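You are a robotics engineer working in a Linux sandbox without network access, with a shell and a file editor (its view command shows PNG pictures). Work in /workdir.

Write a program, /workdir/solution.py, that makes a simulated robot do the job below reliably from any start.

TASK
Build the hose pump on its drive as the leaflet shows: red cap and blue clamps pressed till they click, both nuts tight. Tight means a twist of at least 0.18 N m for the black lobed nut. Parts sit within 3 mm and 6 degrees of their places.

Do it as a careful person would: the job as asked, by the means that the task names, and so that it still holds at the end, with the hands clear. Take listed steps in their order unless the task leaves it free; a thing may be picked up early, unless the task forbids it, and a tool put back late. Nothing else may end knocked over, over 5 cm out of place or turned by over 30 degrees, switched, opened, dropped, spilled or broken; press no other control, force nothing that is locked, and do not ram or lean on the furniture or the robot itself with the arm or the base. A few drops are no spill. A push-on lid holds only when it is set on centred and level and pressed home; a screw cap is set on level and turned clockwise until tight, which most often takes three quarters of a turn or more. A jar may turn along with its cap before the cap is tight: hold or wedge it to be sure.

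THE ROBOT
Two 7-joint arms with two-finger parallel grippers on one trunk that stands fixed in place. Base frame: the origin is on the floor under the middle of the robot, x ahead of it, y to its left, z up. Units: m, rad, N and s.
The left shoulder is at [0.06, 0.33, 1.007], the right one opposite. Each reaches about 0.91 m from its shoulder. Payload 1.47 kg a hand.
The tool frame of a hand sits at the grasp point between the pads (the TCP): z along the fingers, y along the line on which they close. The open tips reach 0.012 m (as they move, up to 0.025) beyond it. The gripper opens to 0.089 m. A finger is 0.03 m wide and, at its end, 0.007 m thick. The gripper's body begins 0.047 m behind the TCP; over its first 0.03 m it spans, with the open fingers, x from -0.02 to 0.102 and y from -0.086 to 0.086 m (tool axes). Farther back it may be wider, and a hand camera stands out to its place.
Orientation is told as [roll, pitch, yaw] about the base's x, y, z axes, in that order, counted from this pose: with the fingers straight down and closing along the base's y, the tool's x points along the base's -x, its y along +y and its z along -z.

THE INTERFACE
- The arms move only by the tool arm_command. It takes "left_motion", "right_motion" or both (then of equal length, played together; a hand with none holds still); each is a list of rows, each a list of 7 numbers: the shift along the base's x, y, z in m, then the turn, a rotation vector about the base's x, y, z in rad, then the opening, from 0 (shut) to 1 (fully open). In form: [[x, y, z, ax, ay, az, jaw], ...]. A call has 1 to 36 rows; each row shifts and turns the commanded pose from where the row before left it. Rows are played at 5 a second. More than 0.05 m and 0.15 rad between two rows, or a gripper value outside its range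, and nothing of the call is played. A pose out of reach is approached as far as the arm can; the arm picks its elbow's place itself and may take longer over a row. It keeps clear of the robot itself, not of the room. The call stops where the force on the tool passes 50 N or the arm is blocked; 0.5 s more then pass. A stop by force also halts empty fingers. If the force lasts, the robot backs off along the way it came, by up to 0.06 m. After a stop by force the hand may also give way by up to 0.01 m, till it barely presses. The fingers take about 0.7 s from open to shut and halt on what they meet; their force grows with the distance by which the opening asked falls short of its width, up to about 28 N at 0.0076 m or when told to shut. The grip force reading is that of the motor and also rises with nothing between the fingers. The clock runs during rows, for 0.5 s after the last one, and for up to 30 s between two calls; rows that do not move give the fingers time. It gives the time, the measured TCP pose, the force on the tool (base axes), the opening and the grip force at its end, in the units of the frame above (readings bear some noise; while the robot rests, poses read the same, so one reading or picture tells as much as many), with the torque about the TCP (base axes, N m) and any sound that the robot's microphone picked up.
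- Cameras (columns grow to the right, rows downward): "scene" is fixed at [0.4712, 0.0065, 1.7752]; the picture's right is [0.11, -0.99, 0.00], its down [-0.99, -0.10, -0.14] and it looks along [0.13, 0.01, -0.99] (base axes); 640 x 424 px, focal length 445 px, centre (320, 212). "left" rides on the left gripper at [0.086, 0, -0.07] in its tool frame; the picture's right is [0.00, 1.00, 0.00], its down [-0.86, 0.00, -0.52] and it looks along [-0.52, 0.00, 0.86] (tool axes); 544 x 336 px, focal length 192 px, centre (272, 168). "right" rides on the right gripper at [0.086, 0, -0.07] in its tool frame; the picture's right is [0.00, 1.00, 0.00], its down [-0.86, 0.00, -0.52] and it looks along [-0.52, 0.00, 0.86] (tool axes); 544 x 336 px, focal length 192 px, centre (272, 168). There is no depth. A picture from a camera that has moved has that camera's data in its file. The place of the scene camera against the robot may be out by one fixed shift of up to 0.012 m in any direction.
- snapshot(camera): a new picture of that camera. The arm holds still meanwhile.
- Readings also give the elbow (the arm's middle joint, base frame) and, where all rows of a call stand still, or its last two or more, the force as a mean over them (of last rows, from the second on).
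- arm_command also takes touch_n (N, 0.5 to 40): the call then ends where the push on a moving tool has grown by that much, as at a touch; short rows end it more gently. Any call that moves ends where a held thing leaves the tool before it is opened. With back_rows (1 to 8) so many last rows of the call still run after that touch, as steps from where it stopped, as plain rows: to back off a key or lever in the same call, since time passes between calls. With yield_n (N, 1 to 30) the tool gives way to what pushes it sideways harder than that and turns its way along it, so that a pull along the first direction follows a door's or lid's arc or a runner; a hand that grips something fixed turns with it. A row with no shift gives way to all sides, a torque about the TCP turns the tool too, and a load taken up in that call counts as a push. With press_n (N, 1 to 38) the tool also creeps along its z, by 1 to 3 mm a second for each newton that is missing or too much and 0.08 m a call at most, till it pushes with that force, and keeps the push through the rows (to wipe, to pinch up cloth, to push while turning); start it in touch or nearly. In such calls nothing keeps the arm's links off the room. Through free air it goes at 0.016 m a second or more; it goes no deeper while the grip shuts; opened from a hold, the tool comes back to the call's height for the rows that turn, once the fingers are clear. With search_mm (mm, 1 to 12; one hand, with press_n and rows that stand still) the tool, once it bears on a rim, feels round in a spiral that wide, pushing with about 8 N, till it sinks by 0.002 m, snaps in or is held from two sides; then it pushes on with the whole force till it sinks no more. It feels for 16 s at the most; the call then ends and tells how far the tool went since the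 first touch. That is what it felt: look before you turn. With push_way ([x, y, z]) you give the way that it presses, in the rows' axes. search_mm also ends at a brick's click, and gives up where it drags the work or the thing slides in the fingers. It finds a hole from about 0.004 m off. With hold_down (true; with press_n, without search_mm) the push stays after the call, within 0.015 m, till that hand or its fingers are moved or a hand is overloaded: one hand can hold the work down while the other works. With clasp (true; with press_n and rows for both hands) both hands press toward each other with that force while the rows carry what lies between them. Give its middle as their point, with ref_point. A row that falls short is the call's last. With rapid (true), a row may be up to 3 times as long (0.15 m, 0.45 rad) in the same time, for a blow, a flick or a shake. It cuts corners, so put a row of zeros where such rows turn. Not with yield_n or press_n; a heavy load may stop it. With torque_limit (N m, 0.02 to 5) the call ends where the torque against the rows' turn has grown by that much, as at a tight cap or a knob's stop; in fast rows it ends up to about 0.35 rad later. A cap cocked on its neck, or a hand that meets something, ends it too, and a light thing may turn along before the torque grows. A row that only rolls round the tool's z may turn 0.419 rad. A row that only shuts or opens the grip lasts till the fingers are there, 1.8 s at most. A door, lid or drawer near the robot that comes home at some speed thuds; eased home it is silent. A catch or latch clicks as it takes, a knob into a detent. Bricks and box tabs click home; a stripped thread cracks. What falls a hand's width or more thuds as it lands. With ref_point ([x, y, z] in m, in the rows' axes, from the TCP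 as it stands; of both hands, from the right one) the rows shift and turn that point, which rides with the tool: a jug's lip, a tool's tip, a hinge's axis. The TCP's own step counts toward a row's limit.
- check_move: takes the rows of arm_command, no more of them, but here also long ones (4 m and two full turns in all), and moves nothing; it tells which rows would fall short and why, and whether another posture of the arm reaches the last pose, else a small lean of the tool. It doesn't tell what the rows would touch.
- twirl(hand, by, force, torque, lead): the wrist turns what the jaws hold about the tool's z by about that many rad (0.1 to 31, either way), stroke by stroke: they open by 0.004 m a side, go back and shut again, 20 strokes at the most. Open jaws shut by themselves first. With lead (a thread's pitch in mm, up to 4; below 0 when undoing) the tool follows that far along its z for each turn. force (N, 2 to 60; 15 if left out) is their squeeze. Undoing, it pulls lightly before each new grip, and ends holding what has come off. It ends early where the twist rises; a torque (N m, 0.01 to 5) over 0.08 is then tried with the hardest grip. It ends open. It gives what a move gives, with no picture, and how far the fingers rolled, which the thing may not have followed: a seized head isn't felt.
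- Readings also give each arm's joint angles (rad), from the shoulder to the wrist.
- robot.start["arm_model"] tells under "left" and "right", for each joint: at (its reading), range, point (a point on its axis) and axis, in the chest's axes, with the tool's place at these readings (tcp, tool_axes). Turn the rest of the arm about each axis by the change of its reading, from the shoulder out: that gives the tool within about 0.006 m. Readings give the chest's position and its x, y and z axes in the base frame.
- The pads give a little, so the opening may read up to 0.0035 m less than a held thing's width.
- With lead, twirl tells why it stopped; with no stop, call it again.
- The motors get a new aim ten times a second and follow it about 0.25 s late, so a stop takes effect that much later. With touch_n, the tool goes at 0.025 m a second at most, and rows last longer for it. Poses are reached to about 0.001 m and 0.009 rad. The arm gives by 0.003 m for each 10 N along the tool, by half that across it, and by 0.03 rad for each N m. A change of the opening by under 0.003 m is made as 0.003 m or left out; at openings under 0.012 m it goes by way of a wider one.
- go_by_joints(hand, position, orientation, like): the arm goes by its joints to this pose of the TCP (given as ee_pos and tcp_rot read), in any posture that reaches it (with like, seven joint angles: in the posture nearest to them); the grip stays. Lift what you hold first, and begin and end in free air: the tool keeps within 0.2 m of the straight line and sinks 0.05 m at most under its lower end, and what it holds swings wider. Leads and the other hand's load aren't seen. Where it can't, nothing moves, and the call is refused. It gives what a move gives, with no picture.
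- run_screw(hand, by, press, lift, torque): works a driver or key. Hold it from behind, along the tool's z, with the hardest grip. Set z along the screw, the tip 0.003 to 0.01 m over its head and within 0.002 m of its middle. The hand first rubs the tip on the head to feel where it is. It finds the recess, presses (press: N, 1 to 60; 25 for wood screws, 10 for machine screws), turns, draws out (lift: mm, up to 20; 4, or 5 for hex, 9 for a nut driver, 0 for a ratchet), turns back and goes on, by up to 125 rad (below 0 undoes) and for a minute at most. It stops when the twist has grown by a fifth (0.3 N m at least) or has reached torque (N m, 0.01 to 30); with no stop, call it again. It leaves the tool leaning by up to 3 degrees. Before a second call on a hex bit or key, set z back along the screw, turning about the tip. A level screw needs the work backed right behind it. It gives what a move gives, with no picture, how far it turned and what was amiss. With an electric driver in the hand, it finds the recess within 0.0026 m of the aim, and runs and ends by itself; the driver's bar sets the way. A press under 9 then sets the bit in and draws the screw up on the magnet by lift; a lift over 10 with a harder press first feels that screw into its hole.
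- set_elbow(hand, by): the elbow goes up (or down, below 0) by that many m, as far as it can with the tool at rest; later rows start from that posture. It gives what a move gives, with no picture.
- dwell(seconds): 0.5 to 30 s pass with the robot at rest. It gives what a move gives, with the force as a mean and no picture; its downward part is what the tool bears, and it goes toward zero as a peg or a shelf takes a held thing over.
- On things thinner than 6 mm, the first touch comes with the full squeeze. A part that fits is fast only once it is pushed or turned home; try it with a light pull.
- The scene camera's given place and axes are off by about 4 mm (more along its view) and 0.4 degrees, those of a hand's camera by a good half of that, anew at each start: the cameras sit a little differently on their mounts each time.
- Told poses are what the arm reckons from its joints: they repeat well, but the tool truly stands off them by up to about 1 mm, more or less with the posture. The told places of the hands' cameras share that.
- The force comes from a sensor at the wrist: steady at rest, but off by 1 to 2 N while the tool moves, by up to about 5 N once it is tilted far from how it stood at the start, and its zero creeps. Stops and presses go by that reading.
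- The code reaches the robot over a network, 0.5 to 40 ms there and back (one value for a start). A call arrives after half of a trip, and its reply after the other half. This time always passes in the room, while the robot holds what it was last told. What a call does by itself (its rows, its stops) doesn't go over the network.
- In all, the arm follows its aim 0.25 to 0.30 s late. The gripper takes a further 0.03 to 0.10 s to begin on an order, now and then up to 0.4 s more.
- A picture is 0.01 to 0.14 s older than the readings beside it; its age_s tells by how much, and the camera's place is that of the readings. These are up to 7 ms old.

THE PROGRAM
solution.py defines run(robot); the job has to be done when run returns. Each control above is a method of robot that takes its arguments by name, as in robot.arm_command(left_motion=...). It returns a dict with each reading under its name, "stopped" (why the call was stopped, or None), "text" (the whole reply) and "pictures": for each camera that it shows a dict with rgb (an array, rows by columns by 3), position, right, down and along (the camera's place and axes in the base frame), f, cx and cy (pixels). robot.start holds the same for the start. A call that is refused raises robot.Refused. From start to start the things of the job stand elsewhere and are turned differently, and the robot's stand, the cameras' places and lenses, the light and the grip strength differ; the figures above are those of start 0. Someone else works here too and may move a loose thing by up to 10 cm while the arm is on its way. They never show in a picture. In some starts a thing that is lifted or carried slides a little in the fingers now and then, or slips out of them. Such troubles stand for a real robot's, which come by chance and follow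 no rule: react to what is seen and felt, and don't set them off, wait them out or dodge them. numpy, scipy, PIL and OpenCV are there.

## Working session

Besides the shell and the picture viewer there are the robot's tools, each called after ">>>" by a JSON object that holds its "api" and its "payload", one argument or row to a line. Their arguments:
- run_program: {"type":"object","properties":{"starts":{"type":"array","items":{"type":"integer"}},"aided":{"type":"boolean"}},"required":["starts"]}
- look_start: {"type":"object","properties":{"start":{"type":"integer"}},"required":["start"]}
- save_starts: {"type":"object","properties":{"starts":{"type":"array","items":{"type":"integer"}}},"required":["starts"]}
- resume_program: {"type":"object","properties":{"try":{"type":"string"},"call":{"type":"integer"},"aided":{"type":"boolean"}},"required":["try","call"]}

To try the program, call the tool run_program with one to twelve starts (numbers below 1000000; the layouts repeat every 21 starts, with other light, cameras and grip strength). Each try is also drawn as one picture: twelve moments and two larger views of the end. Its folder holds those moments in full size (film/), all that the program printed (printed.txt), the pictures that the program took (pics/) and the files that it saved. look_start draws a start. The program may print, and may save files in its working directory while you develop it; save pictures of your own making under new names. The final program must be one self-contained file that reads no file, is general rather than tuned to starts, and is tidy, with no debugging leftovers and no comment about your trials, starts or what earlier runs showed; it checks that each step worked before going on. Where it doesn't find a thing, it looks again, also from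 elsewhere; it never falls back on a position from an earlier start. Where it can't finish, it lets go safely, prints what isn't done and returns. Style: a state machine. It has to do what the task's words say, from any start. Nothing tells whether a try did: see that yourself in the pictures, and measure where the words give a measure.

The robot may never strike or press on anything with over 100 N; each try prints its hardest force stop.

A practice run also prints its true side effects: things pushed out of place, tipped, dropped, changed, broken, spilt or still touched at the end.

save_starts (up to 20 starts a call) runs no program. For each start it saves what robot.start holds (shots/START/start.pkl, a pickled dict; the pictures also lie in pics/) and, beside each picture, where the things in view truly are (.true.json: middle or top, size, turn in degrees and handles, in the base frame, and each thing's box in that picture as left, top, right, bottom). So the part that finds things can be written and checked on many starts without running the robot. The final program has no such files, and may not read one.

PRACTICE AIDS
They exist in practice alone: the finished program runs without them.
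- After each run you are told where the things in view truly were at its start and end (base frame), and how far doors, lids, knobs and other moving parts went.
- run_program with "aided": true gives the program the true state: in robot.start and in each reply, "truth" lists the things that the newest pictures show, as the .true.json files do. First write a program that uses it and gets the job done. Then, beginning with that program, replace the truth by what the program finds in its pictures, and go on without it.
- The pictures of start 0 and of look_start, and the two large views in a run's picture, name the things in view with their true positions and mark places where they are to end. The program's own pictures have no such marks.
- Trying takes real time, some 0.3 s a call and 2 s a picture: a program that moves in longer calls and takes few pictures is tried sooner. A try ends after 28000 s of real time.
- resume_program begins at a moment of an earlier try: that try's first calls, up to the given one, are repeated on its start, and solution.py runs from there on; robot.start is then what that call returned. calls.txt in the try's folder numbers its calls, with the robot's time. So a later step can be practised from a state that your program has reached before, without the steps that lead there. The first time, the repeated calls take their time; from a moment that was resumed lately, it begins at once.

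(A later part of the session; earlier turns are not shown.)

```bash
cd /workdir && cat src/g_plan.py
```

```text
# ---------------------------------------------------------------- the leaflet's steps, and how to grip for them

class Step:
    """One part and its seat, on the drive or on the rotor.

    entry: how far over its seat the part first meets what guides it.
    turns: in how many ways, turned about the upright, it fits there.
    """

    def __init__(self, kind, xy, z, entry, turns, on_rotor=False):
        self.kind, self.entry, self.on_rotor = kind, entry * MM, on_rotor
        self.rises = np.arange(0, self.entry + 4 * MM, 4 * MM)
        lie = Y_UP @ Pose(t=(0, 16.5 * MM, -6 * MM)) if kind is CLAMP else Pose()
        self.seats = [Pose.level(*np.multiply(xy, MM), z * MM, k * FULL / turns) @ lie for k in range(turns)]


STEPS = [Step(ROTOR, (0, 0), DECK + 2, 52.5, 4),
         *(Step(ROLLER, xy, 5, 28, 24, on_rotor=True) for xy in PINS),
         Step(PLATE, (0, 0), 26, 27, 4, on_rotor=True),
         Step(CAP, (0, 0), 103, 9.5, 24),
         *(Step(CLAMP, xy, DECK, 9, 2) for xy in SOCKETS),
         Step(TRACK, (0, 0), DECK, 51.5, 1),
         Step(COVER, (0, 0), DECK + 36, 15.5, 1),
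         *(Step(NUT, xy, DECK + 41, 10.5, 24) for xy in STUDS)]
PUMP = np.vstack([DRIVE.hull] + [(STEPS[0].seats[0] if step.on_rotor else Pose())(step.seats[0](step.kind.hull))
                                 for step in STEPS])
GAP_TO_TAKE, GAP_TO_LEAVE = 16 * MM, 5 * MM
ROOM_TO_TAKE, ROOM_ON_PUMP = 4 * MM, 0.8 * MM
HOVER = 0.05
TILTS, STEEP_TILTS = [0, 10, 20, 30, 38, 45], [60, 52]
RINGS = [(0.38, 0.68), (0.68, 0.78), (0.78, 1.2)]


def apart(thing, spots):
    return all(length(thing.middle - spot) > 0.018 for spot in spots)


def room_to_take(thing):
    return ROOM_ON_PUMP if thing.on_pump or thing.askew else ROOM_TO_TAKE


def gap_to(corners, thing):
    """How far a thing lies from the patch of bench that these points span."""
    patch = cv2.convexHull(np.float32(corners[:, :2]))
    return -cv2.pointPolygonTest(patch, tuple(map(float, thing.middle[:2])), True) - thing.kind.radius


class Grip:
    """A way for one arm to hold a thing.

    facing, tilt: how the tool stands to the thing, as it would with the thing flat on the bench.
    tool, opening, up: the tool's pose for it, how far the fingers are open on the way there, and whence they come.
    held, seen: the thing's pose in the tool's frame, and how that appears to the hand's camera.
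    """

    def __init__(self, arm, thing, pinch, facing, tilt):
        self.arm, self.kind, self.pinch, self.width = arm, thing.kind, pinch, pinch.width
        self.facing, self.tilt = facing, tilt
        self.opening = pinch.width + (GAP_TO_LEAVE if thing.on_pump else GAP_TO_TAKE)
        level = thing.righted()
        corner = math.copysign(15 * MM, -tilt)
        ahead = corner * max(0.0, 1 - abs(tilt) / (45 * DEG))
        if tilt > 50 * DEG and not level.upright:
            ahead = 2 * MM if level.up[2] < -0.9 else -4 * MM
        height = level.floor + (level.kind.tips if level.upright else 1.5 * MM)
        tips = tool_pose(at_height((level.pose(pinch.centre) + ahead * heading(facing))[:2], height), facing, tilt)
        self.held = self.seen = Pose(t=(corner, 0, tip_reach(pinch.width))) @ tips.inverse() @ level.pose
        self.tool = self.tool_at(thing.pose)
        self.up = -self.tool.R[:, 2] if thing.askew else UP

    def renewed(self, thing):
        """The same grip on the thing as it is now known to lie."""
        across = bearing(thing.righted().pose.R @ self.pinch.axis)
        return Grip(self.arm, thing, self.pinch, self.facing + wrap(across + QUARTER - self.facing, HALF), self.tilt)

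    def resembles(self, other):
        return (other.arm is self.arm and length(self.tool.t - other.tool.t) < 0.03
                and length(self.tool.turn_to(other.tool)) < 12 * DEG)

    def shut_on(self, thing, tool):
        """Notes where the thing lies in the hand once the fingers have pushed it to their middle."""
        held = tool.inverse() @ thing.pose
        centre, across = held(self.pinch.centre), held.R @ self.pinch.axis
        if self.pinch.flat:
            held = held.turned(np.cross(across, Y) * np.sign(across[1]), centre)
        self.held = held.shifted(-Y * centre[1])

    def backed_off(self, distance):
        return self.tool.shifted(self.up * distance)

    def in_hand(self, tool):
        return Thing(self.kind, tool @ self.held)

    def tool_at(self, pose):
        """The tool's pose when the held thing has this pose."""
        return pose @ self.held.inverse()


class Plan:
    """To take a thing with a grip and bring it to a pose: on the bench, or as the seat of a step."""

    def __init__(self, thing, grip, goal, seat=None):
        self.thing, self.grip, self.goal, self.seat = thing, grip, goal, seat


class Bench:
    """What is known to stand where, and what the arms can do about it."""

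    def __init__(self, left, right):
        self.left, self.arms = left, (left, right)
        self.front = self.leaflet = self.drive = None
        self.loose, self.built, self.doubted, self.failed_grips = [], {}, [], []
        self.upset, self.last_seen = set(), {}

    @contextmanager
    def attempt(self, grip):
        """Counts the grip as failed, unless what is done with it runs to its end."""
        self.failed_grips.append(grip)
        yield
        self.failed_grips.pop()

    def on_drive(self, step, pose):
        """A pose of a step's part, which is kept relative to what carries it, in the drive's frame."""
        return self.built[STEPS[0]] @ pose if step.on_rotor else pose

    def riders(self):
        return [(step.kind, self.on_drive(step, pose)) for step, pose in self.built.items()]

    def assembly(self):
        return [self.drive] + [Thing(kind, self.drive.pose @ pose) for kind, pose in self.riders()]

    def things(self, without=None):
        things = [self.leaflet, *(self.assembly() if self.drive else ()), *self.loose]
        return [thing for thing in things if thing is not None and thing is not without]

    def solids(self, without=None):
        return [thing.solid for thing in self.things(without)]

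    def points(self, without=None):
        return np.vstack([np.zeros((0, 3))] + [thing.hull for thing in self.things(without)])

    def seat(self, step, index=0):
        return self.drive.pose @ self.on_drive(step, step.seats[index])

    def square_rotor(self):
        """The rotor's pose on the drive in the middle of its play on the shaft."""
        return min(STEPS[0].seats, key=lambda seat: length(seat.turn_to(self.built[STEPS[0]])))

    def missing(self, *kinds):
        return sum(kind.count for kind in kinds) - sum(thing.kind in kinds for thing in self.things())

    def inland(self, points):
        """How far points lie behind the bench's front edge."""
        return self.front.inverse()(points)[..., 0]

    def find_setting(self, view):
        self.front, self.leaflet = find_front(view) or self.front, find_leaflet(view) or self.leaflet

    def follow_drive(self, view, distance):
        """Whether the view shows the drive, where it was or up to some distance from there."""
        low, high = WORK_LOW, WORK_HIGH
        if self.drive:
            pose, support = fit([view], *self.drive.solid, slack(10, 10, 1, 0, 0, 4), self.solids(without=self.drive),
                                (10, 6, 4, 3, 2, 1.5, 1))
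            if support > 0.4:
                self.drive.pose = Pose.level(*pose.t[:2], BENCH_Z, pose.yaw)
                return True
            low, high = np.maximum(low, pose.t[:2] - distance), np.minimum(high, pose.t[:2] + distance)
        found = find_things(view, DRIVE, low, high, [self.leaflet] if self.leaflet else [],
                            [(kind.prisms, pose) for kind, pose in self.riders()])
        if found:
            self.drive = self.drive or found[0]
            self.drive.pose = found[0].pose
        return bool(found)

    def observe(self, view, low, high, doubted=()):
        """Brings up to date what lies loose between two corners of the bench."""
        free = slack(6, 6, 0, 0, 0, 10)
        for thing in list(self.loose):
            others, xy = self.solids(without=thing), thing.middle[:2]
            if (low < xy).all() and (xy < high).all() and not thing.askew and view.colour(thing, others)[1] > 0.8:
                seen = Thing(thing.kind, *fit([view], *thing.solid, free, others, (5, 3, 2, 1.5, 1, 1)))
                if merit([view], seen, others) > SEEN:
                    thing.pose = seen.pose
                elif view.colour(thing, others)[0] < 0.5 or thing.kind is PLATE:
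                    self.forget(thing)
        for kind in PARTS:
            if self.missing(kind):
                found = [thing for thing in find_things(view, kind, low, high, self.things(), upset=kind in self.upset)
                         if apart(thing, doubted) and (not self.front or self.inland(thing.middle) > 0.01)]
                self.loose += found[:self.missing(kind)]

    def search_pump(self, views, kind):
        """Looks for a small part that has fallen onto the pump: into a seat for its kind, or anywhere over the deck."""
        steps = [step for step in STEPS[:None if self.built else 1] if step.kind is kind and step not in self.built]
        guesses = [guess for step in steps for rise in step.rises
                   for guess in guesses_at(kind, self.seat(step).shifted(UP * rise))]
        deck, others = self.drive.hull[:, :2], self.solids()
        for view, floor in product(views, BENCH_Z + np.arange(DECK, 115, 8) * MM):
            found = find_things(view, kind, deck.min(0), deck.max(0), self.things(), upset=True, floor=floor, least=0.2)
            guesses += [thing.pose for thing in found]
        free = slack(4, 4, 4, 0, 0, 8)
        things = [Thing(kind, *fit(views, kind.prisms, guess, free, others, (10, 7, *WIDE))) for guess in guesses]
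        taken = self.doubted + [thing.middle for thing in self.things() if thing.kind is kind]
        merits = [(merit(views, thing, others), thing) for thing in things
                  if hidden(thing.middle[None], thing.middle - UP, [self.drive.solid]) and apart(thing, taken)]
        self.loose += best_first(pair for pair in merits if pair[0] > SEEN_ON_PUMP)[:1]

    def search_askew(self, views, kind):
        """Looks for a large part round the place where it was last known to be."""
        thing = find_askew(views, kind, self.last_seen[kind], self.solids())
        if merit(views, thing, self.solids()) > SEEN_ON_PUMP:
            self.loose.append(thing if thing.askew else Thing(kind, kind.resting(thing.pose.R, thing.middle[:2])))

    def may_have_fallen(self, kind):
        """From now on, things of this kind are looked for wherever and however they can come to rest."""
        self.upset.add(kind)

    def forget(self, thing):
        """Takes a thing off the list; if it did not rest as such things come, the search allows for that."""
        self.loose.remove(thing)
        self.last_seen[thing.kind] = thing.middle[:2]
        if thing.pose.lean > 0.5:
            self.may_have_fallen(thing.kind)

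    def doubt(self, kind):
        """Forgets the loose things of a kind, so that they are looked for anew and from elsewhere."""
        self.may_have_fallen(kind)
        for thing in [thing for thing in self.loose if thing.kind is kind]:
            self.forget(thing)
            self.doubted.append(thing.middle)

    def check_pose(self, views, thing):
        """Sees just where a thing is, which way up it lies if it may have fallen over, and then how it is turned."""
        kind, others = thing.kind, self.solids(without=thing)

        def settle(guesses, spreads):
            kept = best_fit(views, kind, [thing.pose], lambda _: others)
            tries = [kept] + [best_fit(views, kind, [guess], lambda _: others, spreads) for guess in guesses]
            thing.pose = max(tries, key=lambda tried: evidence(views, tried, others) + (tried is kept)).pose

        shifted = [thing.pose.shifted(6 * MM * heading(k * QUARTER)) for k in range(4)]
        fallen = lies_at(kind, thing.middle[:2], thing.floor) if kind in self.upset else []
        settle(shifted + fallen, (10, 7, 5, 3, 2, 1.5, 1))
        settle(guesses_at(kind, thing.pose), (2, 1.5, 1))

    def ease(self, arm, tool, opening, points, need, rise=HOVER):
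        """How comfortable a pose is for an arm, in mm of room less penalties; None if it will not do."""
        if not (arm.reaches(tool) and arm.reaches(tool.shifted(UP * rise)) and arm.spare_height(tool, opening) > 0):
            return None
        room = arm.room(tool, opening, points)
        if room < need:
            return None
        span, _, roll, _, _ = arm.posture(tool)
        return min(room, 15 * MM) / MM - 0.4 * roll ** 2 - max(0, span - 0.62) / (4 * MM)

    def rated_grips(self, thing, arms, tilts, points, need):
        """The grips with which the thing can be taken where it lies, each with how comfortable it is."""
        R = thing.righted().pose.R
        pinches = [pinch for pinch in thing.kind.pinches if abs(R[2] @ pinch.axis) < 0.12]
        for tilt, arm, pinch, side in product(tilts, arms, pinches, (-1, 1)):
            grip = Grip(arm, thing, pinch, bearing(R @ pinch.axis) + side * QUARTER, tilt * DEG)
            failures, lean = sum(map(grip.resembles, self.failed_grips)), (HALF - grip.tool.lean) / DEG
            if failures < 2 and lean < 62 and arm.reaches(grip.backed_off(HOVER)):
                ease = self.ease(arm, grip.tool, grip.opening, points, need)
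                if ease is not None and arm.room(grip.tool, grip.opening, thing.hull) > 1 * MM:
                    yield ease - 0.06 * (abs(tilt) + lean) - 20 * failures, grip

    def grips(self, thing, arms, tilts, points=None):
        """The grips with which the thing can be taken among the others, the most comfortable first."""
        points = self.points(without=thing) if points is None else points
        tilts = [0] if thing.on_pump and not thing.askew else tilts
        return best_first(self.rated_grips(thing, arms, tilts, points, room_to_take(thing)))

    def hemmed_in(self, thing, drive, need):
        """Whether the pump, once it is built at this pose, would keep both hands from the thing."""
        return not any(self.rated_grips(thing, self.arms, TILTS, drive(PUMP), need))

    def building(self, thing, step):
        """A plan that takes the thing straight to its seat, if the left arm can do that."""
        points = self.points(without=thing)
        for grip in self.grips(thing, [self.left], [0]) if thing.upright else ():
            options = []
            for index in range(len(step.seats)):
                tool = grip.tool_at(self.seat(step, index))
                ease = self.ease(self.left, tool, grip.width + GAP_TO_LEAVE, points, ROOM_ON_PUMP, step.entry + 0.01)
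                if ease is not None:
                    options.append((ease, index))
            if options:
                index = max(options)[1]
                return Plan(thing, grip, self.seat(step, index), index)
        return None

    def spots(self, thing, arm, reach, ring, taken):
        """Places for the thing within this arm's reach and a ring round the left shoulder, the roomiest first."""
        xy = Chart((0.3, -0.35), (0.85, 0.6), 0.01).xy.reshape(-1, 2)
        far, radius = length(xy - self.left.shoulder[:2]), thing.kind.radius
        room, inland = taken.query(xy)[0], self.inland(at_height(xy, 0.0))
        usable = ((np.minimum(room, inland) > 0.65 * radius + 0.015) & (far > ring[0]) & (far < ring[1])
                  & (length(xy - arm.shoulder[:2]) < reach))
        worth = np.minimum(room - radius, 1.5 * (inland - radius)).clip(max=0.07) - 0.06 * length(xy - thing.middle[:2])
        for _ in range(8):
            if not usable.any():
                return
            best = xy[usable][worth[usable].argmax()]
            usable &= length(xy - best) > 0.04
            yield best

    def placings(self, thing, grip, ring, stand_up=False, keep_free=()):
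        """Plans that set the thing down with this grip, as it lay or up to a quarter turn nearer to upright."""
        points, arm, swing = self.points(without=thing), grip.arm, min(thing.lean, QUARTER) * stand_up
        tilt = grip.tilt - swing
        if stand_up and grip.in_hand(tool_pose(grip.tool.t, 0, tilt)).lean > thing.lean - swing + 20 * DEG:
            return
        taken = cKDTree(np.vstack([points, *self.doubted, *keep_free])[:, :2])
        for xy in self.spots(thing, arm, 0.7 + 0.2 * max(tilt, 0), ring, taken):
            options = []
            for facing in np.arange(0, FULL, 30 * DEG):
                goal = thing.kind.resting(tool_pose(grip.tool.t, facing, tilt).R @ grip.held.R, xy)
                goal = goal.shifted(UP * max(0, 0.5 * MM - arm.spare_height(grip.tool_at(goal), grip.width)))
                ease = self.ease(arm, grip.tool_at(goal), grip.width + GAP_TO_TAKE, points, 8 * MM)
                hull = goal(thing.kind.hull)
                gap = min(taken.query(hull[:, :2])[0].min(), self.inland(hull).min())
                if ease is not None and gap > 0.014:
                    options.append((ease, Plan(thing, grip, goal)))
            yield from best_first(options)

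    def moves(self, thing, stand_up=False, keep_free=()):
        """Plans that take the thing to another place on the bench."""
        tried, tilts = Counter(), STEEP_TILTS if stand_up else TILTS + STEEP_TILTS
        for ring, grip in product(RINGS, self.grips(thing, self.arms, tilts)):
            tried[ring, grip.arm, grip.tilt] += 1
            if tried[ring, grip.arm, grip.tilt] < 4:
                yield from self.placings(thing, grip, ring, stand_up, keep_free)

    def route(self, thing, step, depth):
        """The first of so many moves, after which the thing can be built in, or is no longer upside down."""
        if depth == 0:
            return self.building(thing, step)
        stand_up = depth == 1 and not thing.upright
        for plan in islice(self.moves(thing, stand_up), 60):
            pose, thing.pose = thing.pose, plan.goal
            follows = (stand_up and not thing.upright) or self.route(thing, step, depth - 1)
            thing.pose = pose
            if follows:
                return plan
        return None

    def plan_for(self, step):
        """What to do next for this step."""
        if not self.within_reach(self.drive.pose, 0.69):
            return self.sliding()
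        astray = [thing for thing in self.loose if thing.on_pump or thing.askew]
        astray += [thing for thing in self.loose if not self.built and self.hemmed_in(thing, self.drive.pose, 6 * MM)]
        things = sorted((thing for thing in self.loose if thing.kind is step.kind),
                        key=lambda thing: (not thing.upright, length(thing.middle - self.left.shoulder)))
        return first(chain((first(self.moves(thing)) or self.freeing(thing) for thing in astray),
                           (self.route(thing, step, depth) for depth in range(3) for thing in things),
                           map(self.freeing, things)))

    def freeing(self, thing):
        """A plan that moves what keeps the hands from a thing: a part beside it, or the drive while it is bare."""
        fixed = np.vstack([other.hull for other in self.things() if other not in self.loose])
        for grip in self.grips(thing, self.arms, TILTS, fixed)[:10]:
            in_way = [other for other in self.loose if other is not thing
                      and grip.arm.room(grip.tool, grip.opening, other.hull) < ROOM_TO_TAKE]
            plan = self.clearing(in_way, [np.linspace(grip.tool.t, grip.tool(-0.15 * UP), 6)])
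            if plan:
                return plan
        if not self.built and self.hemmed_in(thing, self.drive.pose, 6 * MM):
            return self.sliding(away_from=thing)
        return None

    def clearing(self, things, keep_free):
        """A plan that moves one of these things away, if all of them can be moved."""
        plans = [first(self.moves(thing, keep_free=keep_free)) for thing in things]
        return plans[0] if plans and all(plans) else None

    def within_reach(self, drive, limit):
        """Whether the left arm, fingers down, gets over the studs, the sockets and the track's legs."""
        spots = drive(at_height(np.array(STUDS + SOCKETS + [(49, -30), (-49, -30)]) * MM, 0.0))
        return length((spots - self.left.shoulder)[:, :2]).max() < limit

    def sliding(self, away_from=None):
        """A plan that slides the drive within reach and off a thing with the least ado, or first clears its way."""
        drive, options = self.drive.pose, []
        corners = drive(at_height(DRIVE.prisms[0].loops[0], 0.0))
        gaps = {thing: gap_to(corners, thing) for thing in self.loose}
        for xy in Chart((-0.24, -0.16), (0.01, 0.17), 0.01).xy.reshape(-1, 2):
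            shift = at_height(xy, 0.0)
            if not self.within_reach(drive.shifted(shift), 0.675):
                continue
            if self.inland(corners + shift).min() < 0.015:
                continue
            lane = np.vstack([corners, corners + shift])
            in_way = [thing for thing, gap in gaps.items() if gap_to(lane, thing) < min(gap - 1 * MM, 0.015)]
            options.append((-length(shift) - 0.04 * len(in_way), (shift, in_way)))
        options = ((shift, in_way) for shift, in_way in best_first(options)
                   if not (away_from and self.hemmed_in(away_from, drive.shifted(shift), 8 * MM)))
        grip = first(self.grips(self.drive, [self.left], TILTS))
        plans = (self.clearing(in_way, [self.drive.hull + shift * share for share in (0.33, 0.67, 1)]) if in_way
                 else Plan(self.drive, grip, drive.shifted(shift)) for shift, in_way in islice(options, 40))
        return grip and first(plans)
```

```bash
cd /workdir && cat src/e_find.py src/d_fit.py
```

```text
# ---------------------------------------------------------------- finding things on the bench

SEEN, SEEN_ON_PUMP = 0.38, 0.55
WORK_LOW, WORK_HIGH = np.array([0.3, -0.6]), np.array([1.0, 0.8])


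class Chart:
    """A square grid over a part of the bench, or of another level face; columns run along x and rows along y."""

    def __init__(self, low, high, cell, floor=BENCH_Z):
        self.cell, self.floor = cell, floor
        self.xy = np.stack(np.meshgrid(*(np.arange(a, b, cell) for a, b in zip(low, high))), -1)

    def edge_field(self, view, z):
        """Where the grid at this height lies in the view, and the doubled direction of the edges there."""
        uv = view.project(at_height(self.xy, z))
        image = cv2.GaussianBlur(lookup(view.rgb.astype(np.float32), uv), (0, 0), 0.8)
        gx, gy = cv2.Scharr(image, -1, 1, 0) / 32, cv2.Scharr(image, -1, 0, 1) / 32
        scale = view.inside(uv) / ((gx * gx + gy * gy).sum(2) + (3 * view.grain) ** 2)
        return uv, np.float32((gx * gx - gy * gy).sum(2) * scale), np.float32((2 * gx * gy).sum(2) * scale)

    def mean_over(self, image, xy, weights):
        """For each cell, the weighted mean of the image over these offsets from it."""
        cells = np.round(xy / self.cell).astype(int)
        half = np.abs(cells).max()
        kernel = np.zeros((2 * half + 1,) * 2, np.float32)
        np.add.at(kernel, (cells[:, 1] + half, cells[:, 0] + half), weights / len(cells))
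        return cv2.filter2D(image, -1, kernel, borderType=cv2.BORDER_CONSTANT)


def peaks(view, chart, kind, height, outline, ways, inner, yaws, count):
    """Level poses at which an outline shows at this height, with the kind's colour inside; the likeliest first."""
    uv, straight, slanted = chart.edge_field(view, chart.floor + height)
    colour = np.float32(view.likeness(kind, uv) * view.inside(uv))
    best, best_yaw = np.zeros_like(colour), np.zeros_like(colour)
    for yaw in yaws:
        spin = turn(UP * yaw)[:2, :2].T
        doubled = 2 * (np.arctan2(ways[:, 1], ways[:, 0]) + yaw + QUARTER)
        edges = (chart.mean_over(straight, outline @ spin, np.cos(doubled))
                 + chart.mean_over(slanted, outline @ spin, np.sin(doubled)))
        score = edges * chart.mean_over(colour, inner @ spin, 1.0)
        best_yaw[score > best] = yaw
        best = np.maximum(best, score)
    for _ in range(count):
        peak = np.unravel_index(best.argmax(), best.shape)
        if best[peak] < 0.12:
            return
        yield Pose.level(*chart.xy[peak], chart.floor, best_yaw[peak])
        cv2.circle(best, peak[::-1], round(min(1.2 * length(outline).max(), 30 * MM) / chart.cell), 0, -1)


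def best_fit(views, kind, guesses, hiders=lambda pose: (), spreads=(2, 1.5, 1)):
    """The thing on the bench, from whichever guess leads to the best agreement of its edges."""
    free = slack(5, 5, 0, 0, 0, 10)
    tries = [fit(views, kind.prisms, guess, free, hiders(guess), spreads) for guess in guesses]
    best = max(tries, key=lambda tried: tried[1])[0]
    return Thing(kind, *fit(views, kind.prisms, best, free, hiders(best), (1.5, 1, 1)))


def evidence(views, thing, others):
    """How much speaks for a thing's pose: edges that show count for it, edges that do not count against it."""
    found = (Edges(view, *thing.solid, others) for view in views)
    return sum((edges.match(thing.pose, 1)[3] - SEEN * edges.weights).sum() for edges in found if len(edges.points))


def merit(views, thing, others):
    """A thing's score, raised where its colour is seen."""
    return thing.score * (0.7 + np.mean([view.colour(thing, others)[0] for view in views]))


def lines_across(view, kind, span, near, far, count):
    """Straight edges of this length that run across the robot's front with the kind's colour behind them."""
    line = np.stack([np.zeros(100), np.linspace(-span / 2, span / 2, 100)], 1)
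    return peaks(view, Chart((near, -0.5), (far, 0.8), 3 * MM), kind, 0.0, line, np.tile(Y[:2], (100, 1)),
                 line + (0.012, 0), np.arange(-30 * DEG, 30 * DEG, 0.008 / span), count)


def find_front(view):
    """A pose on the bench's front edge, with its x pointing into the bench."""
    return next(lines_across(view, BENCH, 0.9, 0.25, 0.7, 1), None)


def find_leaflet(view):
    """The leaflet, by its foot line and then by its whole outline."""
    guesses = [line @ Pose(t=Y * aside * MM) @ Y_UP
               for line in lines_across(view, LEAFLET, 0.42, 0.65, 1.15, 50) for aside in range(-24, 25, 8)]
    return best_fit([view], LEAFLET, guesses) if guesses else None


def rated(view, thing, others):
    """The thing, with its score lowered where its colour, or the bench round it, is not seen."""
    colour, share = view.colour(thing, others)
    round_it = at_height(thing.middle[:2] + circle(thing.kind.radius + 7 * MM), BENCH_Z)
    round_it = round_it[view.shows(round_it, [thing.solid, *others])]
    setting = view.likeness(BENCH, view.project(round_it)[None]).mean() if len(round_it) else 0
    thing.score *= colour * min(1, 3 * share) * (1 if thing.on_pump else min(1, 1.3 * setting))
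    return thing


def guesses_at(kind, spot):
    """The poses that a thing found at this spot may have."""
    yaws = [0, HALF] if kind.period == FULL else np.arange(0, kind.period + 1e-6, 10 * DEG)
    return [spot.turned(UP * yaw) for yaw in yaws]


def lies_at(kind, xy, floor):
    """The poses in which a thing that topples may have come to rest at this spot after a fall."""
    return [kind.resting(turn(UP * yaw) @ lie, xy, floor) for lie in (np.eye(3), *kind.falls) if kind.falls
            for yaw in np.arange(0, FULL if abs(lie[2, 2]) < 0.9 else kind.period + 1e-6, 20 * DEG)]


def find_things(view, kind, low, high, known, riders=(), upset=False, floor=BENCH_Z, least=SEEN):
    """The things of one kind that the view shows between two corners of the bench, the surest first.

    riders: solids that stand on such a thing, in its own frame.
    upset: whether such a thing may have fallen over.
    floor: the height of what it lies on.
    least: the score that it must have.
    """
    def hiders(pose):
        return [thing.solid for thing in known] + [(prisms, pose @ place) for prisms, place in riders]

    face = kind.prisms[0]
    loops = [loop for prism in kind.prisms if abs(prism.z1 - face.z1) < 10 * MM for loop in prism.loops]
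    outlines = [along_outline(loop, 2 * MM) for loop in loops if np.ptp(loop, axis=0).max() > 10 * MM]
    outline, ways = (np.vstack(column) for column in zip(*outlines))
    chart = Chart(low, high, 3 * MM if kind.large else 2 * MM, floor)
    steps = math.ceil(FULL * length(outline).max() / (2.5 * chart.cell)) if kind.period == FULL else 1
    spots = peaks(view, chart, kind, face.z1, outline, ways, face.marrow[:, :2],
                  np.arange(steps) * FULL / steps, 3 * kind.count + 3)
    guesses = (guesses_at(kind, spot) + (lies_at(kind, spot.t[:2], floor) if upset else []) for spot in spots)
    things = [best_fit([view], kind, poses, hiders) for poses in guesses]
    things = [rated(view, thing, hiders(thing.pose)) for thing in things]
    found = []
    for thing in sorted(things, key=lambda thing: -thing.score):
        behind = thing.face + 0.2 * unit(thing.face - view.pose.t)
        taken = [other.solid for other in (*known, *found) if other.kind is kind]
        overlap = hidden(at_height(thing.face[:, :2], floor), thing.middle + UP, [other.solid for other in known])
        distinct = view.shows(behind, taken).sum() > 0.7 * view.shows(behind).sum() and overlap.mean() < 0.3
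        if thing.score > least and distinct:
            found.append(thing)
    return found


# ---------------------------------------------------------------- finding a large part at any slant

ANY_SLANT = slack(4, 4, 4, 8, 8, 8)


def slants(count, most):
    """Turns that lean an upright thing by up to an angle, evenly spread."""
    leans = np.arccos(np.linspace(1, math.cos(most), count))
    return [turn(heading(k * HALF * (3 - math.sqrt(5))) * lean) for k, lean in enumerate(leans)]


def stray_edges(view, others):
    """For each pixel on a sharp edge that no known solid explains, the directions in the room along and across it."""
    doubled = ((view.slopes[0] + 1j * view.slopes[1]) ** 2).sum(2)
    slope, angle = np.float32(np.sqrt(np.abs(doubled))), np.angle(doubled) / 2
    sharp = np.maximum(slope - cv2.GaussianBlur(slope, (0, 0), 2.5) - 0.5 * view.grain, 0)
    rays = unit(at_height((np.dstack(np.indices(slope.shape)[::-1]) - view.centre) / view.f, 1.0))
    known = hidden(view.pose(0.2 * rays.reshape(-1, 3)), view.pose.t, view.screens).reshape(slope.shape)
    for prisms, pose in others:
        u, v = np.round(view.project(pose(Edges(view, prisms, pose, others).points))).astype(int).T
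        known[v, u] = True
    clear = np.sqrt(sharp / (sharp + 2 * view.grain)) * ~maximum_filter(known, 5, mode="constant", cval=1)
    across = unit(np.cross(rays, np.dstack([-np.sin(angle), np.cos(angle), 0 * angle]))) * clear[..., None]
    return np.cross(across, rays) @ view.pose.R.T, across @ view.pose.R.T


def outline_poses(views, kind, centre, others):
    """Poses near a place at which the views agree on the main face's outline; the likeliest first."""
    cell, ways = 5 * MM, np.array([R[:, 2] for R in slants(24, QUARTER)])
    xy = Chart(centre - 0.17, centre + 0.17, cell / 2).xy.swapaxes(0, 1)
    grid = np.stack([at_height(xy, z) for z in BENCH_Z + np.arange(0, 0.16, cell / 2)], 2)
    middles = grid[::2, ::2, ::2]
    covered = hidden(middles.reshape(-1, 3), at_height(centre, 100.0), others).reshape(middles.shape[:3])
    edges = [(*stray_edges(view, others), view.project(grid).reshape(len(grid), -1, 2)) for view in views]
    points, runs = np.array([wire for prism in kind.prisms for wire in prism.wires(12 * MM)]).swapaxes(0, 1)
    points = points - kind.middle
    rim = math.ceil(length(points).max() / cell)

    def edges_along(way):
        seen = sum(lookup(np.float32((along @ way) ** 2 - (across @ way) ** 2), uv) for along, across, uv in edges)
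        return np.pad(maximum_filter(seen.reshape(grid.shape[:3]), 3)[::2, ::2, ::2] * ~covered, rim)

    volumes, found = np.array([edges_along(way) for way in ways]), []
    volumes -= volumes.mean(0)
    for slant, yaw in product(slants(180, 105 * DEG), np.arange(0, kind.period, 15 * DEG)):
        R = slant @ turn(UP * yaw)
        score = sum(volumes[way][tuple(map(slice, corner, corner + covered.shape))] for way, corner in
                    zip(np.abs(runs @ R.T @ ways.T).argmax(1), np.round(points @ R.T / cell).astype(int) + rim))
        score *= middles[..., 2] + ((kind.hull - kind.middle) @ R[2]).min() > BENCH_Z - 8 * MM
        found.append((score.max(), Pose(R, middles.reshape(-1, 3)[score.argmax()] - R @ kind.middle)))
    return best_first(found)


def find_askew(views, kind, centre, others):
    """The likeliest pose of a large part near a place, whatever it lies on or leans against."""
    guesses = []
    for pose in outline_poses(views, kind, centre, others):
        if len(guesses) < 12 and all(length(pose(kind.hull) - other(kind.hull)).mean() > 0.012 for other in guesses):
            guesses.append(pose)
    spins = [0] if kind.period == FULL else np.arange(0, kind.period, 30 * DEG)
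    things = (Thing(kind, *fit(views, kind.prisms, spun(guess, angle), ANY_SLANT, others, (7, *WIDE)))
              for guess, angle in product(guesses, spins))
    return max(things, key=lambda thing: evidence(views, thing, others))


# ---------------------------------------------------------------- fitting shapes to pictures

def lookup(image, uv):
    """Bilinear reading of an image at (rows, columns, 2) places."""
    return cv2.remap(image, uv.astype(np.float32), None, cv2.INTER_LINEAR, borderMode=cv2.BORDER_REPLICATE)


def hidden(points, eye, solids):
    """Which points lie behind one of the solids."""
    behind = np.zeros(len(points), bool)
    for prisms, pose in solids:
        back = pose.inverse()
        for prism in prisms:
            behind |= prism.blocks(back(points), back(eye))
    return behind


class View:
    """A picture, the place of its camera, and the solids that ride along and hide things in it."""

    def __init__(self, picture, told, mount=Pose(), screens=()):
        self.picture, self.rgb = picture, np.asarray(picture["rgb"])
        self.f = picture["f"]
        self.centre = np.array([picture["cx"], picture["cy"]]) - 0.5
        self.told, self.mount, self.screens = told, mount, list(screens)

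    @property
    def pose(self):
        return self.told @ self.mount

    @cached_property
    def slopes(self):
        image = cv2.GaussianBlur(self.rgb.astype(np.float32), (0, 0), 0.6)
        return cv2.Scharr(image, -1, 1, 0) / 32, cv2.Scharr(image, -1, 0, 1) / 32

    @cached_property
    def grain(self):
        return max(0.8, float(np.median(length(self.slopes[0]))))

    @cached_property
    def tints(self):
        """Lightness, red over green, and green over blue of each pixel, against the bench."""
        patch = at_height(Chart((0.55, -0.4), (0.8, 0.6), 0.01).xy.reshape(-1, 2), BENCH_Z)
        uv = self.project(patch[self.shows(patch)])
        bench = np.median(lookup(self.rgb, uv[None])[0] if len(uv) > 30 else self.rgb.reshape(-1, 3), 0)
        ratios = np.log((cv2.GaussianBlur(self.rgb.astype(np.float32), (0, 0), 0.6) + 8) / (bench + 8))
        return (ratios @ np.array([[1 / 3, 1 / 3, 1 / 3], [1, -1, 0], [0, 1, -1]]).T).astype(np.float32)

    def likeness(self, kind, uv):
        """From 0 to 1, how much these places have the kind's colour."""
        tints, (low, high) = lookup(self.tints, uv), kind.tint
        beyond = np.maximum(np.maximum(low - tints, tints - high), 0) / np.float32([0.08, 0.03, 0.03])
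        return np.exp(-0.5 * (beyond ** 2).sum(-1))

    def project(self, points):
        local = self.pose.inverse()(points)
        return self.centre + self.f * local[..., :2] / np.maximum(local[..., 2:], 1e-3)

    def pixel(self, point):
        """The size of a pixel at this point of the room."""
        return max(self.pose.inverse()(point)[2], 0.04) / self.f

    def inside(self, uv, margin=3):
        height, width = self.rgb.shape[:2]
        return (uv > margin).all(-1) & (uv < (width - 1 - margin, height - 1 - margin)).all(-1)

    def shows(self, points, solids=()):
        """Which points lie in the picture and behind none of the solids."""
        return self.inside(self.project(points)) & ~hidden(points, self.pose.t, [*solids, *self.screens])

    def colour(self, thing, others=()):
        """How much of the thing's colour is seen where it should be, and what share of it is in view."""
        points = thing.face
        shown = self.shows(points, others)
        if not shown.any():
            return 0.0, 0.0
        return float(self.likeness(thing.kind, self.project(points[shown])[None]).mean()), float(shown.mean())

    def contrast(self, uv, normals, offsets):
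        """The picture's slope across and along an edge, at these offsets from it in pixels."""
        spots = uv[:, None] + normals[:, None] * offsets[:, None]
        tangents = outward(normals)[:, None]
        slope_u, slope_v = (sum(lookup(s, spots + k * tangents) for k in (-1, 0, 1)) / 3 for s in self.slopes)
        return (length(slope_u * normals[:, None, :1] + slope_v * normals[:, None, 1:]),
                length(slope_u * tangents[..., :1] + slope_v * tangents[..., 1:]))


class Edges:
    """The edges of a solid that a view should show, as points in the solid's own frame."""

    def __init__(self, view, prisms, pose, others=()):
        self.view = view
        eye = pose.inverse()(view.pose.t)
        found = [edge for prism in prisms for edge in prism.edges(eye, view.pixel(pose((prism.low + prism.high) / 2)))]
        points, ways, weights = (np.concatenate(column) for column in zip(*found))
        shown = view.shows(pose(points), [(prisms, pose), *others])
        self.points, self.ways, self.weights = points[shown], ways[shown], weights[shown]

    def match(self, pose, spread):
        """The points in the room, their normals in the picture, the offsets to its edges, and their worth."""
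        view, world = self.view, pose(self.points)
        uv = view.project(world)
        normals = outward(unit(view.project(pose(self.points + 0.5 * MM * self.ways)) - uv))
        offsets = np.arange(-math.ceil(4 * spread) - 1, math.ceil(4 * spread) + 2) * 0.5
        across, along = view.contrast(uv, normals, offsets)
        before, here, after = across[:, :-2], across[:, 1:-1], across[:, 2:]
        clear = np.maximum(here - along[:, 1:-1] - view.grain, 0)
        worth = clear / (clear + 4 * view.grain) * (here >= before) * (here > after)
        best = np.argmax(worth * np.exp(-0.5 * (offsets[1:-1] / spread) ** 2), 1)
        before, here, after, worth = (a[np.arange(len(best)), best] for a in (before, here, after, worth))
        vertex = 0.25 * (before - after) / np.minimum(before - 2 * here + after, -1e-6)
        offset = offsets[1:-1][best] + np.clip(vertex, -0.25, 0.25)
        return world, normals, offset, self.weights * worth * np.exp(-0.5 * (offset / spread) ** 2)

    def equations(self, pose, spread):
        """How each offset changes with a shift and turn of the solid and of the camera; offsets; worth."""
        world, normals, offset, worth = self.match(pose, spread)
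        camera = self.view.pose
        local = camera.inverse()(world)
        rate = at_height(normals, -(normals * local[:, :2]).sum(1) / local[:, 2]) * self.view.f / local[:, 2:]
        pull = rate @ camera.R.T
        return np.hstack([pull, np.cross(world - pose.t, pull), -rate, -np.cross(local, rate)]), offset, worth


def slack(x, y, z, roll, pitch, yaw):
    """How far a guess may be out, from mm and degrees."""
    return np.array([x * MM, y * MM, z * MM, roll * DEG, pitch * DEG, yaw * DEG]) + 1e-7


FIXED = slack(0, 0, 0, 0, 0, 0)
WIDE = (5, 4, 3, 2, 1.5, 1, 1)


def fit(views, prisms, guess, free, others=(), spreads=(3, 2, 1.5, 1, 1), axes=np.eye(3), mount_free=FIXED):
    """The pose near the guess at which the solid's edges agree best with the views, and the share that agree.

    With mount_free, the views' common camera mount is corrected along with it.
    """
    frame = np.eye(12)
    frame[:3, :3] = frame[3:6, 3:6] = axes
    stiffness = np.diag(np.concatenate([free, mount_free]) ** -2)
    pose, mount, moved, support = guess, views[0].mount, np.zeros(12), 0.0
    for index, spread in enumerate(spreads):
        if index % 3 == 0:
            edges = [found for found in (Edges(view, prisms, pose, others) for view in views) if len(found.points)]
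            if not edges:
                break
        rates, offsets, worth = (np.concatenate(column) for column in zip(*(e.equations(pose, spread) for e in edges)))
        support = worth.sum() / (sum(found.weights.sum() for found in edges) + 2)
        rates, worth = rates @ frame, worth * 2 / spread ** 2
        step = np.linalg.solve(rates.T @ (rates * worth[:, None]) + stiffness,
                               rates.T @ (worth * offsets) - stiffness @ moved)
        moved += step
        pose = guess.shifted(axes @ moved[:3]).turned(axes @ moved[3:6])
        if mount_free is not FIXED:
            for view in views:
                view.mount = mount @ Pose(turn(moved[9:]), moved[6:9])
    return pose, support


def best_of(views, prisms, guesses, free, others=()):
    """The fit that agrees best, from several guesses."""
    return max((fit(views, prisms, guess, free, others, WIDE) for guess in guesses), key=lambda tried: tried[1])
```

```bash
cd /workdir && cat src/a_head.py src/b_shapes.py src/c_models.py
```

```text
"""Builds the hose pump on its drive, in the leaflet's order.

The parts are found by fitting their shapes to the cameras' pictures. The left arm builds them in; what it cannot
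take as it lies is first moved or stood up on the bench. Job, at the end of the file, is the state machine.
"""
import math
from collections import Counter
from contextlib import contextmanager, suppress
from functools import cached_property, lru_cache
from itertools import chain, islice, product

import cv2
import numpy as np
from scipy.ndimage import maximum_filter
from scipy.spatial import cKDTree
from scipy.spatial.transform import Rotation

MM = 1e-3
DEG = math.pi / 180
QUARTER, HALF, FULL = math.pi / 2, math.pi, 2 * math.pi
BENCH_Z = 0.74
X, Y, UP = np.eye(3)


def first(options):
    return next(filter(None, options), None)


def best_first(rated_options):
    return [option for _, option in sorted(rated_options, key=lambda pair: -pair[0])]


# ---------------------------------------------------------------- poses

def wrap(angle, period=FULL):
    return (angle + period / 2) % period - period / 2


def turn(vector):
    return Rotation.from_rotvec(vector).as_matrix()


def length(vector):
    return np.linalg.norm(vector, axis=-1)


def unit(vector):
    return vector / (length(vector)[..., None] + 1e-12)


def bearing(vector):
    return math.atan2(vector[1], vector[0])


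def heading(angle):
    return np.array([math.cos(angle), math.sin(angle), 0.0])


def at_height(xy, z):
    return np.concatenate([xy, np.broadcast_to(z, np.shape(xy)[:-1])[..., None]], -1)


class Pose:
    """A rigid frame: rotation R and origin t."""

    def __init__(self, R=np.eye(3), t=(0, 0, 0)):
        self.R = np.array(R, float)
        self.t = np.array(t, float)

    @staticmethod
    def level(x, y, z, yaw=0.0):
        return Pose(turn(UP * yaw), (x, y, z))

    def __matmul__(self, other):
        return Pose(self.R @ other.R, self.R @ other.t + self.t)

    def __call__(self, points):
        return np.asarray(points) @ self.R.T + self.t

    def inverse(self):
        return Pose(self.R.T, -self.R.T @ self.t)

    def shifted(self, shift):
        return Pose(self.R, self.t + shift)

    def turned(self, vector, about=None):
        rotation, about = turn(vector), self.t if about is None else about
        return Pose(rotation @ self.R, about + rotation @ (self.t - about))

    def turn_to(self, other):
        return Rotation.from_matrix(other.R @ self.R.T).as_rotvec()

    @property
    def yaw(self):
        return bearing(self.R[:, 0])

    @property
    def lean(self):
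        return math.acos(np.clip(self.R[2, 2], -1, 1))


def spun(pose, angle):
    """The pose turned about its own z."""
    return pose.turned(pose.R[:, 2] * angle)


# ---------------------------------------------------------------- shapes (outlines in mm)

def arc(x, y, radius, start, end, count):
    angles = np.radians(np.linspace(start, end, count))
    return np.stack([x + radius * np.cos(angles), y + radius * np.sin(angles)], 1)


def circle(radius, x=0.0, y=0.0):
    return arc(x, y, radius, 0, 360, 49)[:-1]


def box(width, depth, x=0.0, y=0.0):
    return np.array([[-1, -1], [1, -1], [1, 1], [-1, 1]]) * [width / 2, depth / 2] + [x, y]


def mirrored(half):
    return np.vstack([half, np.array(half)[::-1] * [-1, 1]])


def along_outline(loop, spacing):
    """Evenly spaced points on a closed outline, and its direction at each."""
    sides = np.roll(loop, -1, 0) - loop
    lengths = length(sides)
    ends = np.cumsum(lengths)
    count = max(12, round(ends[-1] / spacing))
    at = (np.arange(count) + 0.5) * ends[-1] / count
    side = np.searchsorted(ends, at)
    ways = sides[side] / lengths[side, None]
    return loop[side] + ways * (at - ends[side] + lengths[side])[:, None], ways


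def outward(ways):
    return ways[..., ::-1] * [1, -1]


class Prism:
    """An anticlockwise outline, with holes, drawn out from z0 to z1."""
    CELL = 0.25 * MM
    SKIN = 0.4 * MM

    def __init__(self, outline, z0, z1, holes=(), foot=True):
        self.loops = [np.array(outline, float) * MM] + [np.array(hole, float)[::-1] * MM for hole in holes]
        self.z0, self.z1, self.foot = z0 * MM, z1 * MM, foot
        self.low = np.append(self.loops[0].min(0), self.z0)
        self.high = np.append(self.loops[0].max(0), self.z1)

    @cached_property
    def core(self):
        """Raster of the section, less a skin so that grazing rays pass."""
        width, height = np.ceil((self.high - self.low)[:2] / self.CELL).astype(int) + 1
        raster = np.zeros((height, width), np.uint8)
        cv2.fillPoly(raster, [np.round((loop - self.low[:2]) / self.CELL).astype(np.int32) for loop in self.loops], 1)
        return cv2.erode(raster, np.ones((5, 5), np.uint8), borderValue=0) > 0

    @cached_property
    def marrow(self):
        """Some hundred points within the prism, close under its top."""
        step = max(1, round(math.sqrt(self.core.sum() / 150)))
        cells = np.argwhere(self.core[step // 2::step, step // 2::step])[:, ::-1] * step + step // 2
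        return at_height(self.low[:2] + cells * self.CELL, self.z1 - self.SKIN)

    @cached_property
    def hull(self):
        """Points spread over the prism's walls and top."""
        spacing = max(5 * MM, (self.high - self.low).max() / 20)
        xy = along_outline(self.loops[0], spacing)[0]
        heights = np.linspace(self.z0, self.z1, 2 + int((self.z1 - self.z0) / (1.5 * spacing)))
        return np.vstack([at_height(xy, z) for z in heights] + [self.marrow[::4]])

    def wires(self, spacing):
        """Points and directions along its axis if it is a pin, else along its top rim, and its foot if it is tall."""
        height, loop = self.z1 - self.z0, self.loops[0]
        if np.ptp(loop, axis=0).max() < 10 * MM:
            return [(np.append(loop.mean(0), z), UP) for z in np.arange(self.z1, self.z0, -spacing / 2)]
        return [(np.append(xy, z), np.append(way, 0)) for xy, way in zip(*along_outline(loop, spacing))
                for z in ([self.z0, self.z1] if height > 30 * MM else [self.z1])]

    def blocks(self, points, eye):
        """Which of the lines from the points to the eye pass through the prism."""
        way = eye - points
        way = np.where(np.abs(way) < 1e-9, 1e-9, way)
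        a, b = (self.low + self.SKIN - points) / way, (self.high - self.SKIN - points) / way
        enter = np.maximum(np.minimum(a, b).max(1), 0)
        leave = np.minimum(np.maximum(a, b).min(1), 1)
        hit = enter < leave
        if hit.any():
            steps = enter[hit, None] + (leave - enter)[hit, None] * np.linspace(0, 1, 20)
            xy = points[hit, None, :2] + steps[..., None] * way[hit, None, :2]
            cell = np.round((xy - self.low[:2]) / self.CELL).astype(int)
            hit[hit] = self.core[cell[..., 1], cell[..., 0]].any(1)
        return hit

    def edges(self, eye, pixel):
        """Points, directions and weights of the edges that face the eye, a few pixels apart."""
        near, far = (self.z1, self.z0) if 2 * eye[2] > self.z0 + self.z1 else (self.z0, self.z1)
        height, spacing = self.z1 - self.z0, 2.5 * pixel
        for loop in self.loops:
            xy, ways = along_outline(loop, spacing)
            wall = (unit(eye - at_height(xy, near))[:, :2] * outward(ways)).sum(1) * height / pixel
            thin = (wall > 0) & (wall < 3)
            yield (at_height(xy, np.where(thin, (near + far) / 2, near)), at_height(ways, 0.0),
                   np.where(thin & (wall > 1), 0.25, 1.0))
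            if self.foot:
                yield at_height(xy[wall >= 3], far), at_height(ways[wall >= 3], 0.0), np.full((wall >= 3).sum(), 0.4)
            sides = unit(np.roll(loop, -1, 0) - loop)
            seen = ((eye[:2] - loop) * outward(sides)).sum(1) > 0
            sharp = (sides * np.roll(sides, 1, 0)).sum(1) < 0.7
            for corner in loop[(seen != np.roll(seen, 1)) | (sharp & seen)]:
                count = int(height * length(unit(eye - at_height(corner, near))[:2]) / spacing)
                z = self.z0 + (np.arange(count) + 0.5) / max(count, 1) * height
                yield at_height(np.tile(corner, (count, 1)), z), np.tile(UP, (count, 1)), np.full(count, 0.7)


# ---------------------------------------------------------------- the things of the job (sizes in mm)

class Pinch:
    """Two opposite faces of a part: their distance, the line across them and the point between them."""

    def __init__(self, width, axis, centre, flat=True):
        self.width, self.axis, self.centre, self.flat = width * MM, np.array(axis), np.array(centre) * MM, flat


def all_round(width, step, start=0, z=0):
    return [Pinch(width, heading(angle * DEG), (0, 0, z), flat=False) for angle in np.arange(start, 180, step)]


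class Kind:
    """A sort of thing.

    prisms: its solid, the main face first.
    tint: its range of each of a view's tints.
    period: the turn about its z after which it looks the same, 0 if it is round.
    pinches, tips: where it can be gripped, and how high over its underside the fingertips then stay.
    up: which of its axes points up once it is built in.
    falls: the turns from its first pose into the others in which it can come to rest.
    """

    def __init__(self, name, count, prisms, tint, period, pinches=(), tips=0, up=UP, falls=()):
        self.name, self.count, self.prisms, self.period = name, count, prisms, period
        self.tint = np.array(tint, np.float32).T
        self.pinches, self.tips, self.up, self.falls = pinches, tips * MM, up, falls

    @cached_property
    def hull(self):
        return np.vstack([prism.hull for prism in self.prisms])

    @cached_property
    def middle(self):
        return (self.hull.min(0) + self.hull.max(0)) / 2

    @cached_property
    def radius(self):
        return length((self.hull - self.middle)[:, :2]).max()

    @property
    def large(self):
        return self.radius > 30 * MM

    def resting(self, R, xy, floor=BENCH_Z):
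        """The pose in which it comes to rest on a level face when put there turned by R, with its middle over xy."""
        if R[2] @ self.up > 0.8:
            R = turn(np.cross(R @ self.up, UP)) @ R
        return Pose(R, at_height(xy - (R @ self.middle)[:2], floor - (self.hull @ R[2]).min()))


ANY = (-9, 9)
BLACK = [(-9, -0.38), (-0.03, 0.06), (-0.09, 0.04)]
ON_SIDE, ON_EDGE, OVERTURNED = turn(X * QUARTER), turn(Y * QUARTER), turn(X * HALF)
DECK = 58
STUDS = [(63.3, 0), (-63.3, 0)]
SOCKETS = [(30.1, -56.2), (-30.1, -56.2)]
PINS = arc(0, 0, 29.1, 45, 315, 4)

DRIVE = Kind("drive", 1,
             [Prism(box(159.4, 131.4, 0, -4), DECK - 5, DECK), Prism(box(154, 126, 0, -4), 0, DECK - 5, foot=False),
              Prism(circle(11.1), DECK, DECK + 1.5, foot=False), Prism(box(7.8, 7.8), DECK + 1.5, 83.8, foot=False),
              Prism(circle(3.4), 83.8, 112.5, foot=False)]
             + [Prism(circle(2.8, *xy), DECK, 109.5, foot=False) for xy in STUDS]
             + [Prism(box(32.8, 20.7, *xy), DECK, DECK + 8.4, [box(25.2, 13.1, *xy)]) for xy in SOCKETS],
             [(-0.2, 9), (-0.03, 0.04), (-0.09, 0.02)], FULL, all_round(8, 90), tips=DECK + 6)
ROTOR = Kind("rotor", 1,
             [Prism(circle(36.1), 0, 5), Prism(circle(8.8), 5, 26.2, [box(8.6, 8.6)])]
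             + [Prism(circle(2.6, *xy), 5, 33.2, foot=False) for xy in PINS],
             BLACK, QUARTER, all_round(18, 90) + all_round(63.4, 90, start=45), tips=9)
ROLLER = Kind("roller", 4, [Prism(circle(9.75), 0, 19.3, [circle(3.3)])],
              [ANY, (0.18, 0.7), (0.16, 9)], 0, all_round(19.7, 15, z=10), tips=5, falls=[ON_SIDE])
ROLLERS_ON_ROTOR = [Prism(circle(9.75, *xy), 5, 24.3, [circle(3.3, *xy)]) for xy in PINS]
PLATE = Kind("plate", 1,
             [Prism(circle(35.8), 0, 4, [circle(3.6, *xy) for xy in PINS]), Prism(circle(11), 4, 16, [circle(3.7)])],
             [(-0.28, 9), (-0.03, 0.05), (-0.08, 0.035)], QUARTER, all_round(22, 45), tips=6.5)
CAP = Kind("cap", 1, [Prism(circle(8.3), 0, 13), Prism(circle(3.8), 0, 0.1)],
           [ANY, (0.25, 9), (-0.05, 0.11)], 0, all_round(16.6, 15, z=7), tips=2.5, falls=[ON_SIDE, OVERTURNED])
CLAMP = Kind("clamp", 2,
             [Prism(mirrored([(11.9, -16.3), (11.9, 16.3), (6, 16.3), (3.7, 11.3), (4.3, 5.2), (3.1, 2.3), (1, 1.3)]),
                    0.2, 11.8)],
             [ANY, (-9, -0.1), (-9, -0.25)], FULL,
             [Pinch(24, X, (0, 0, 6)), Pinch(33, Y, (0, 0, 6)), Pinch(12, UP, (0, 0, 6))], tips=14, up=Y,
             falls=[ON_SIDE, ON_SIDE.T, ON_EDGE])
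TRACK = Kind("track", 1,
             [Prism(np.vstack([mirrored(np.vstack([[(43.3, -40), (55.2, -40)], arc(63.4, 0, 10.7, -140, 140, 28),
                                                   arc(0, 0, 55.1, 8, 88, 22)])), arc(0, 0, 43.3, 180, 0, 46)]),
                    0, 35.4, [circle(3.6, *xy) for xy in STUDS])],
             [(0, 9), (0, 0.1), (0.035, 0.16)], FULL,
             [Pinch(12, X, (49.2, -31.5, 0)), Pinch(12, X, (-49.2, -31.5, 0))]
             + [Pinch(14, heading(angle * DEG), 48 * heading(angle * DEG)) for angle in (40, 65, 90, 115, 140)],
             tips=20)
COVER = Kind("cover", 1,
             [Prism(mirrored(np.vstack([[(55.4, -39.7)], arc(63.3, 0, 11, -26, 45, 7), arc(0, 0, 55.1, 45, 88, 12)])),
                    0, 5, [circle(3.5, *xy) for xy in STUDS]),
              Prism(circle(17), 5, 28), Prism(box(70.4, 11.6, 0, -30.8), 5, 5.1)],
             [(-0.7, -0.12), (-0.18, -0.055), (-0.14, -0.01)], FULL, all_round(34.5, 15), tips=9)
NUT = Kind("nut", 2,
           [Prism(arc(0, 0, 11.8 + 0.8 * np.cos(np.arange(72) * 30 * DEG), 0, 355, 72), 5.5, 16.3, [circle(2.6)]),
            Prism(circle(7), 0, 5.5)],
           BLACK, 60 * DEG, all_round(26, 15, z=11), tips=4, falls=[ON_SIDE, OVERTURNED, turn(X * 47 * DEG)])
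LEAFLET = Kind("leaflet", 1, [Prism([(0, 0), (200, 0), (138, 283)], -210, 210)],
               [(-0.15, 9), (0, 0.25), (-0.05, 0.15)], FULL, up=Y)
BENCH = Kind("bench", 1, [], [(-0.6, 0.35), (-0.06, 0.06), (-0.06, 0.06)], 0)
PARTS = (COVER, TRACK, ROTOR, PLATE, CLAMP, ROLLER, CAP, NUT)
Y_UP = Pose(ON_SIDE)


class Thing:
    """One thing of some kind at a pose, and how well it was seen."""

    def __init__(self, kind, pose, score=1.0):
        self.kind, self.pose, self.score = kind, pose, score

    @property
    def middle(self):
        return self.pose(self.kind.middle)

    @property
    def hull(self):
        return self.pose(self.kind.hull)

    @property
    def floor(self):
        return self.hull[:, 2].min()

    @property
    def on_pump(self):
        return self.floor > BENCH_Z + 0.02

    @property
    def askew(self):
        """Whether it is a large part that does not lie flat on the bench."""
        return self.kind.large and self.kind in PARTS and (self.lean > 4 * DEG or self.floor > BENCH_Z + 4 * MM)

    def righted(self):
        """The thing laid flat on the bench if it is askew, else itself."""
        if not self.askew:
            return self
        R = turn(unit(np.cross(self.up, UP)) * self.lean) @ self.pose.R
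        return Thing(self.kind, self.kind.resting(R, self.middle[:2]))

    @property
    def face(self):
        """Points under its main face, or halfway through it where that does not lie on top."""
        prism = self.kind.prisms[0]
        return self.pose(prism.marrow - UP * (self.pose.lean > 0.5) * (prism.z1 - prism.z0) / 2)

    @property
    def solid(self):
        return self.kind.prisms, self.pose

    @property
    def up(self):
        return self.pose.R @ self.kind.up

    @property
    def lean(self):
        return math.acos(np.clip(self.up[2], -1, 1))

    @property
    def upright(self):
        return self.lean < 25 * DEG
```

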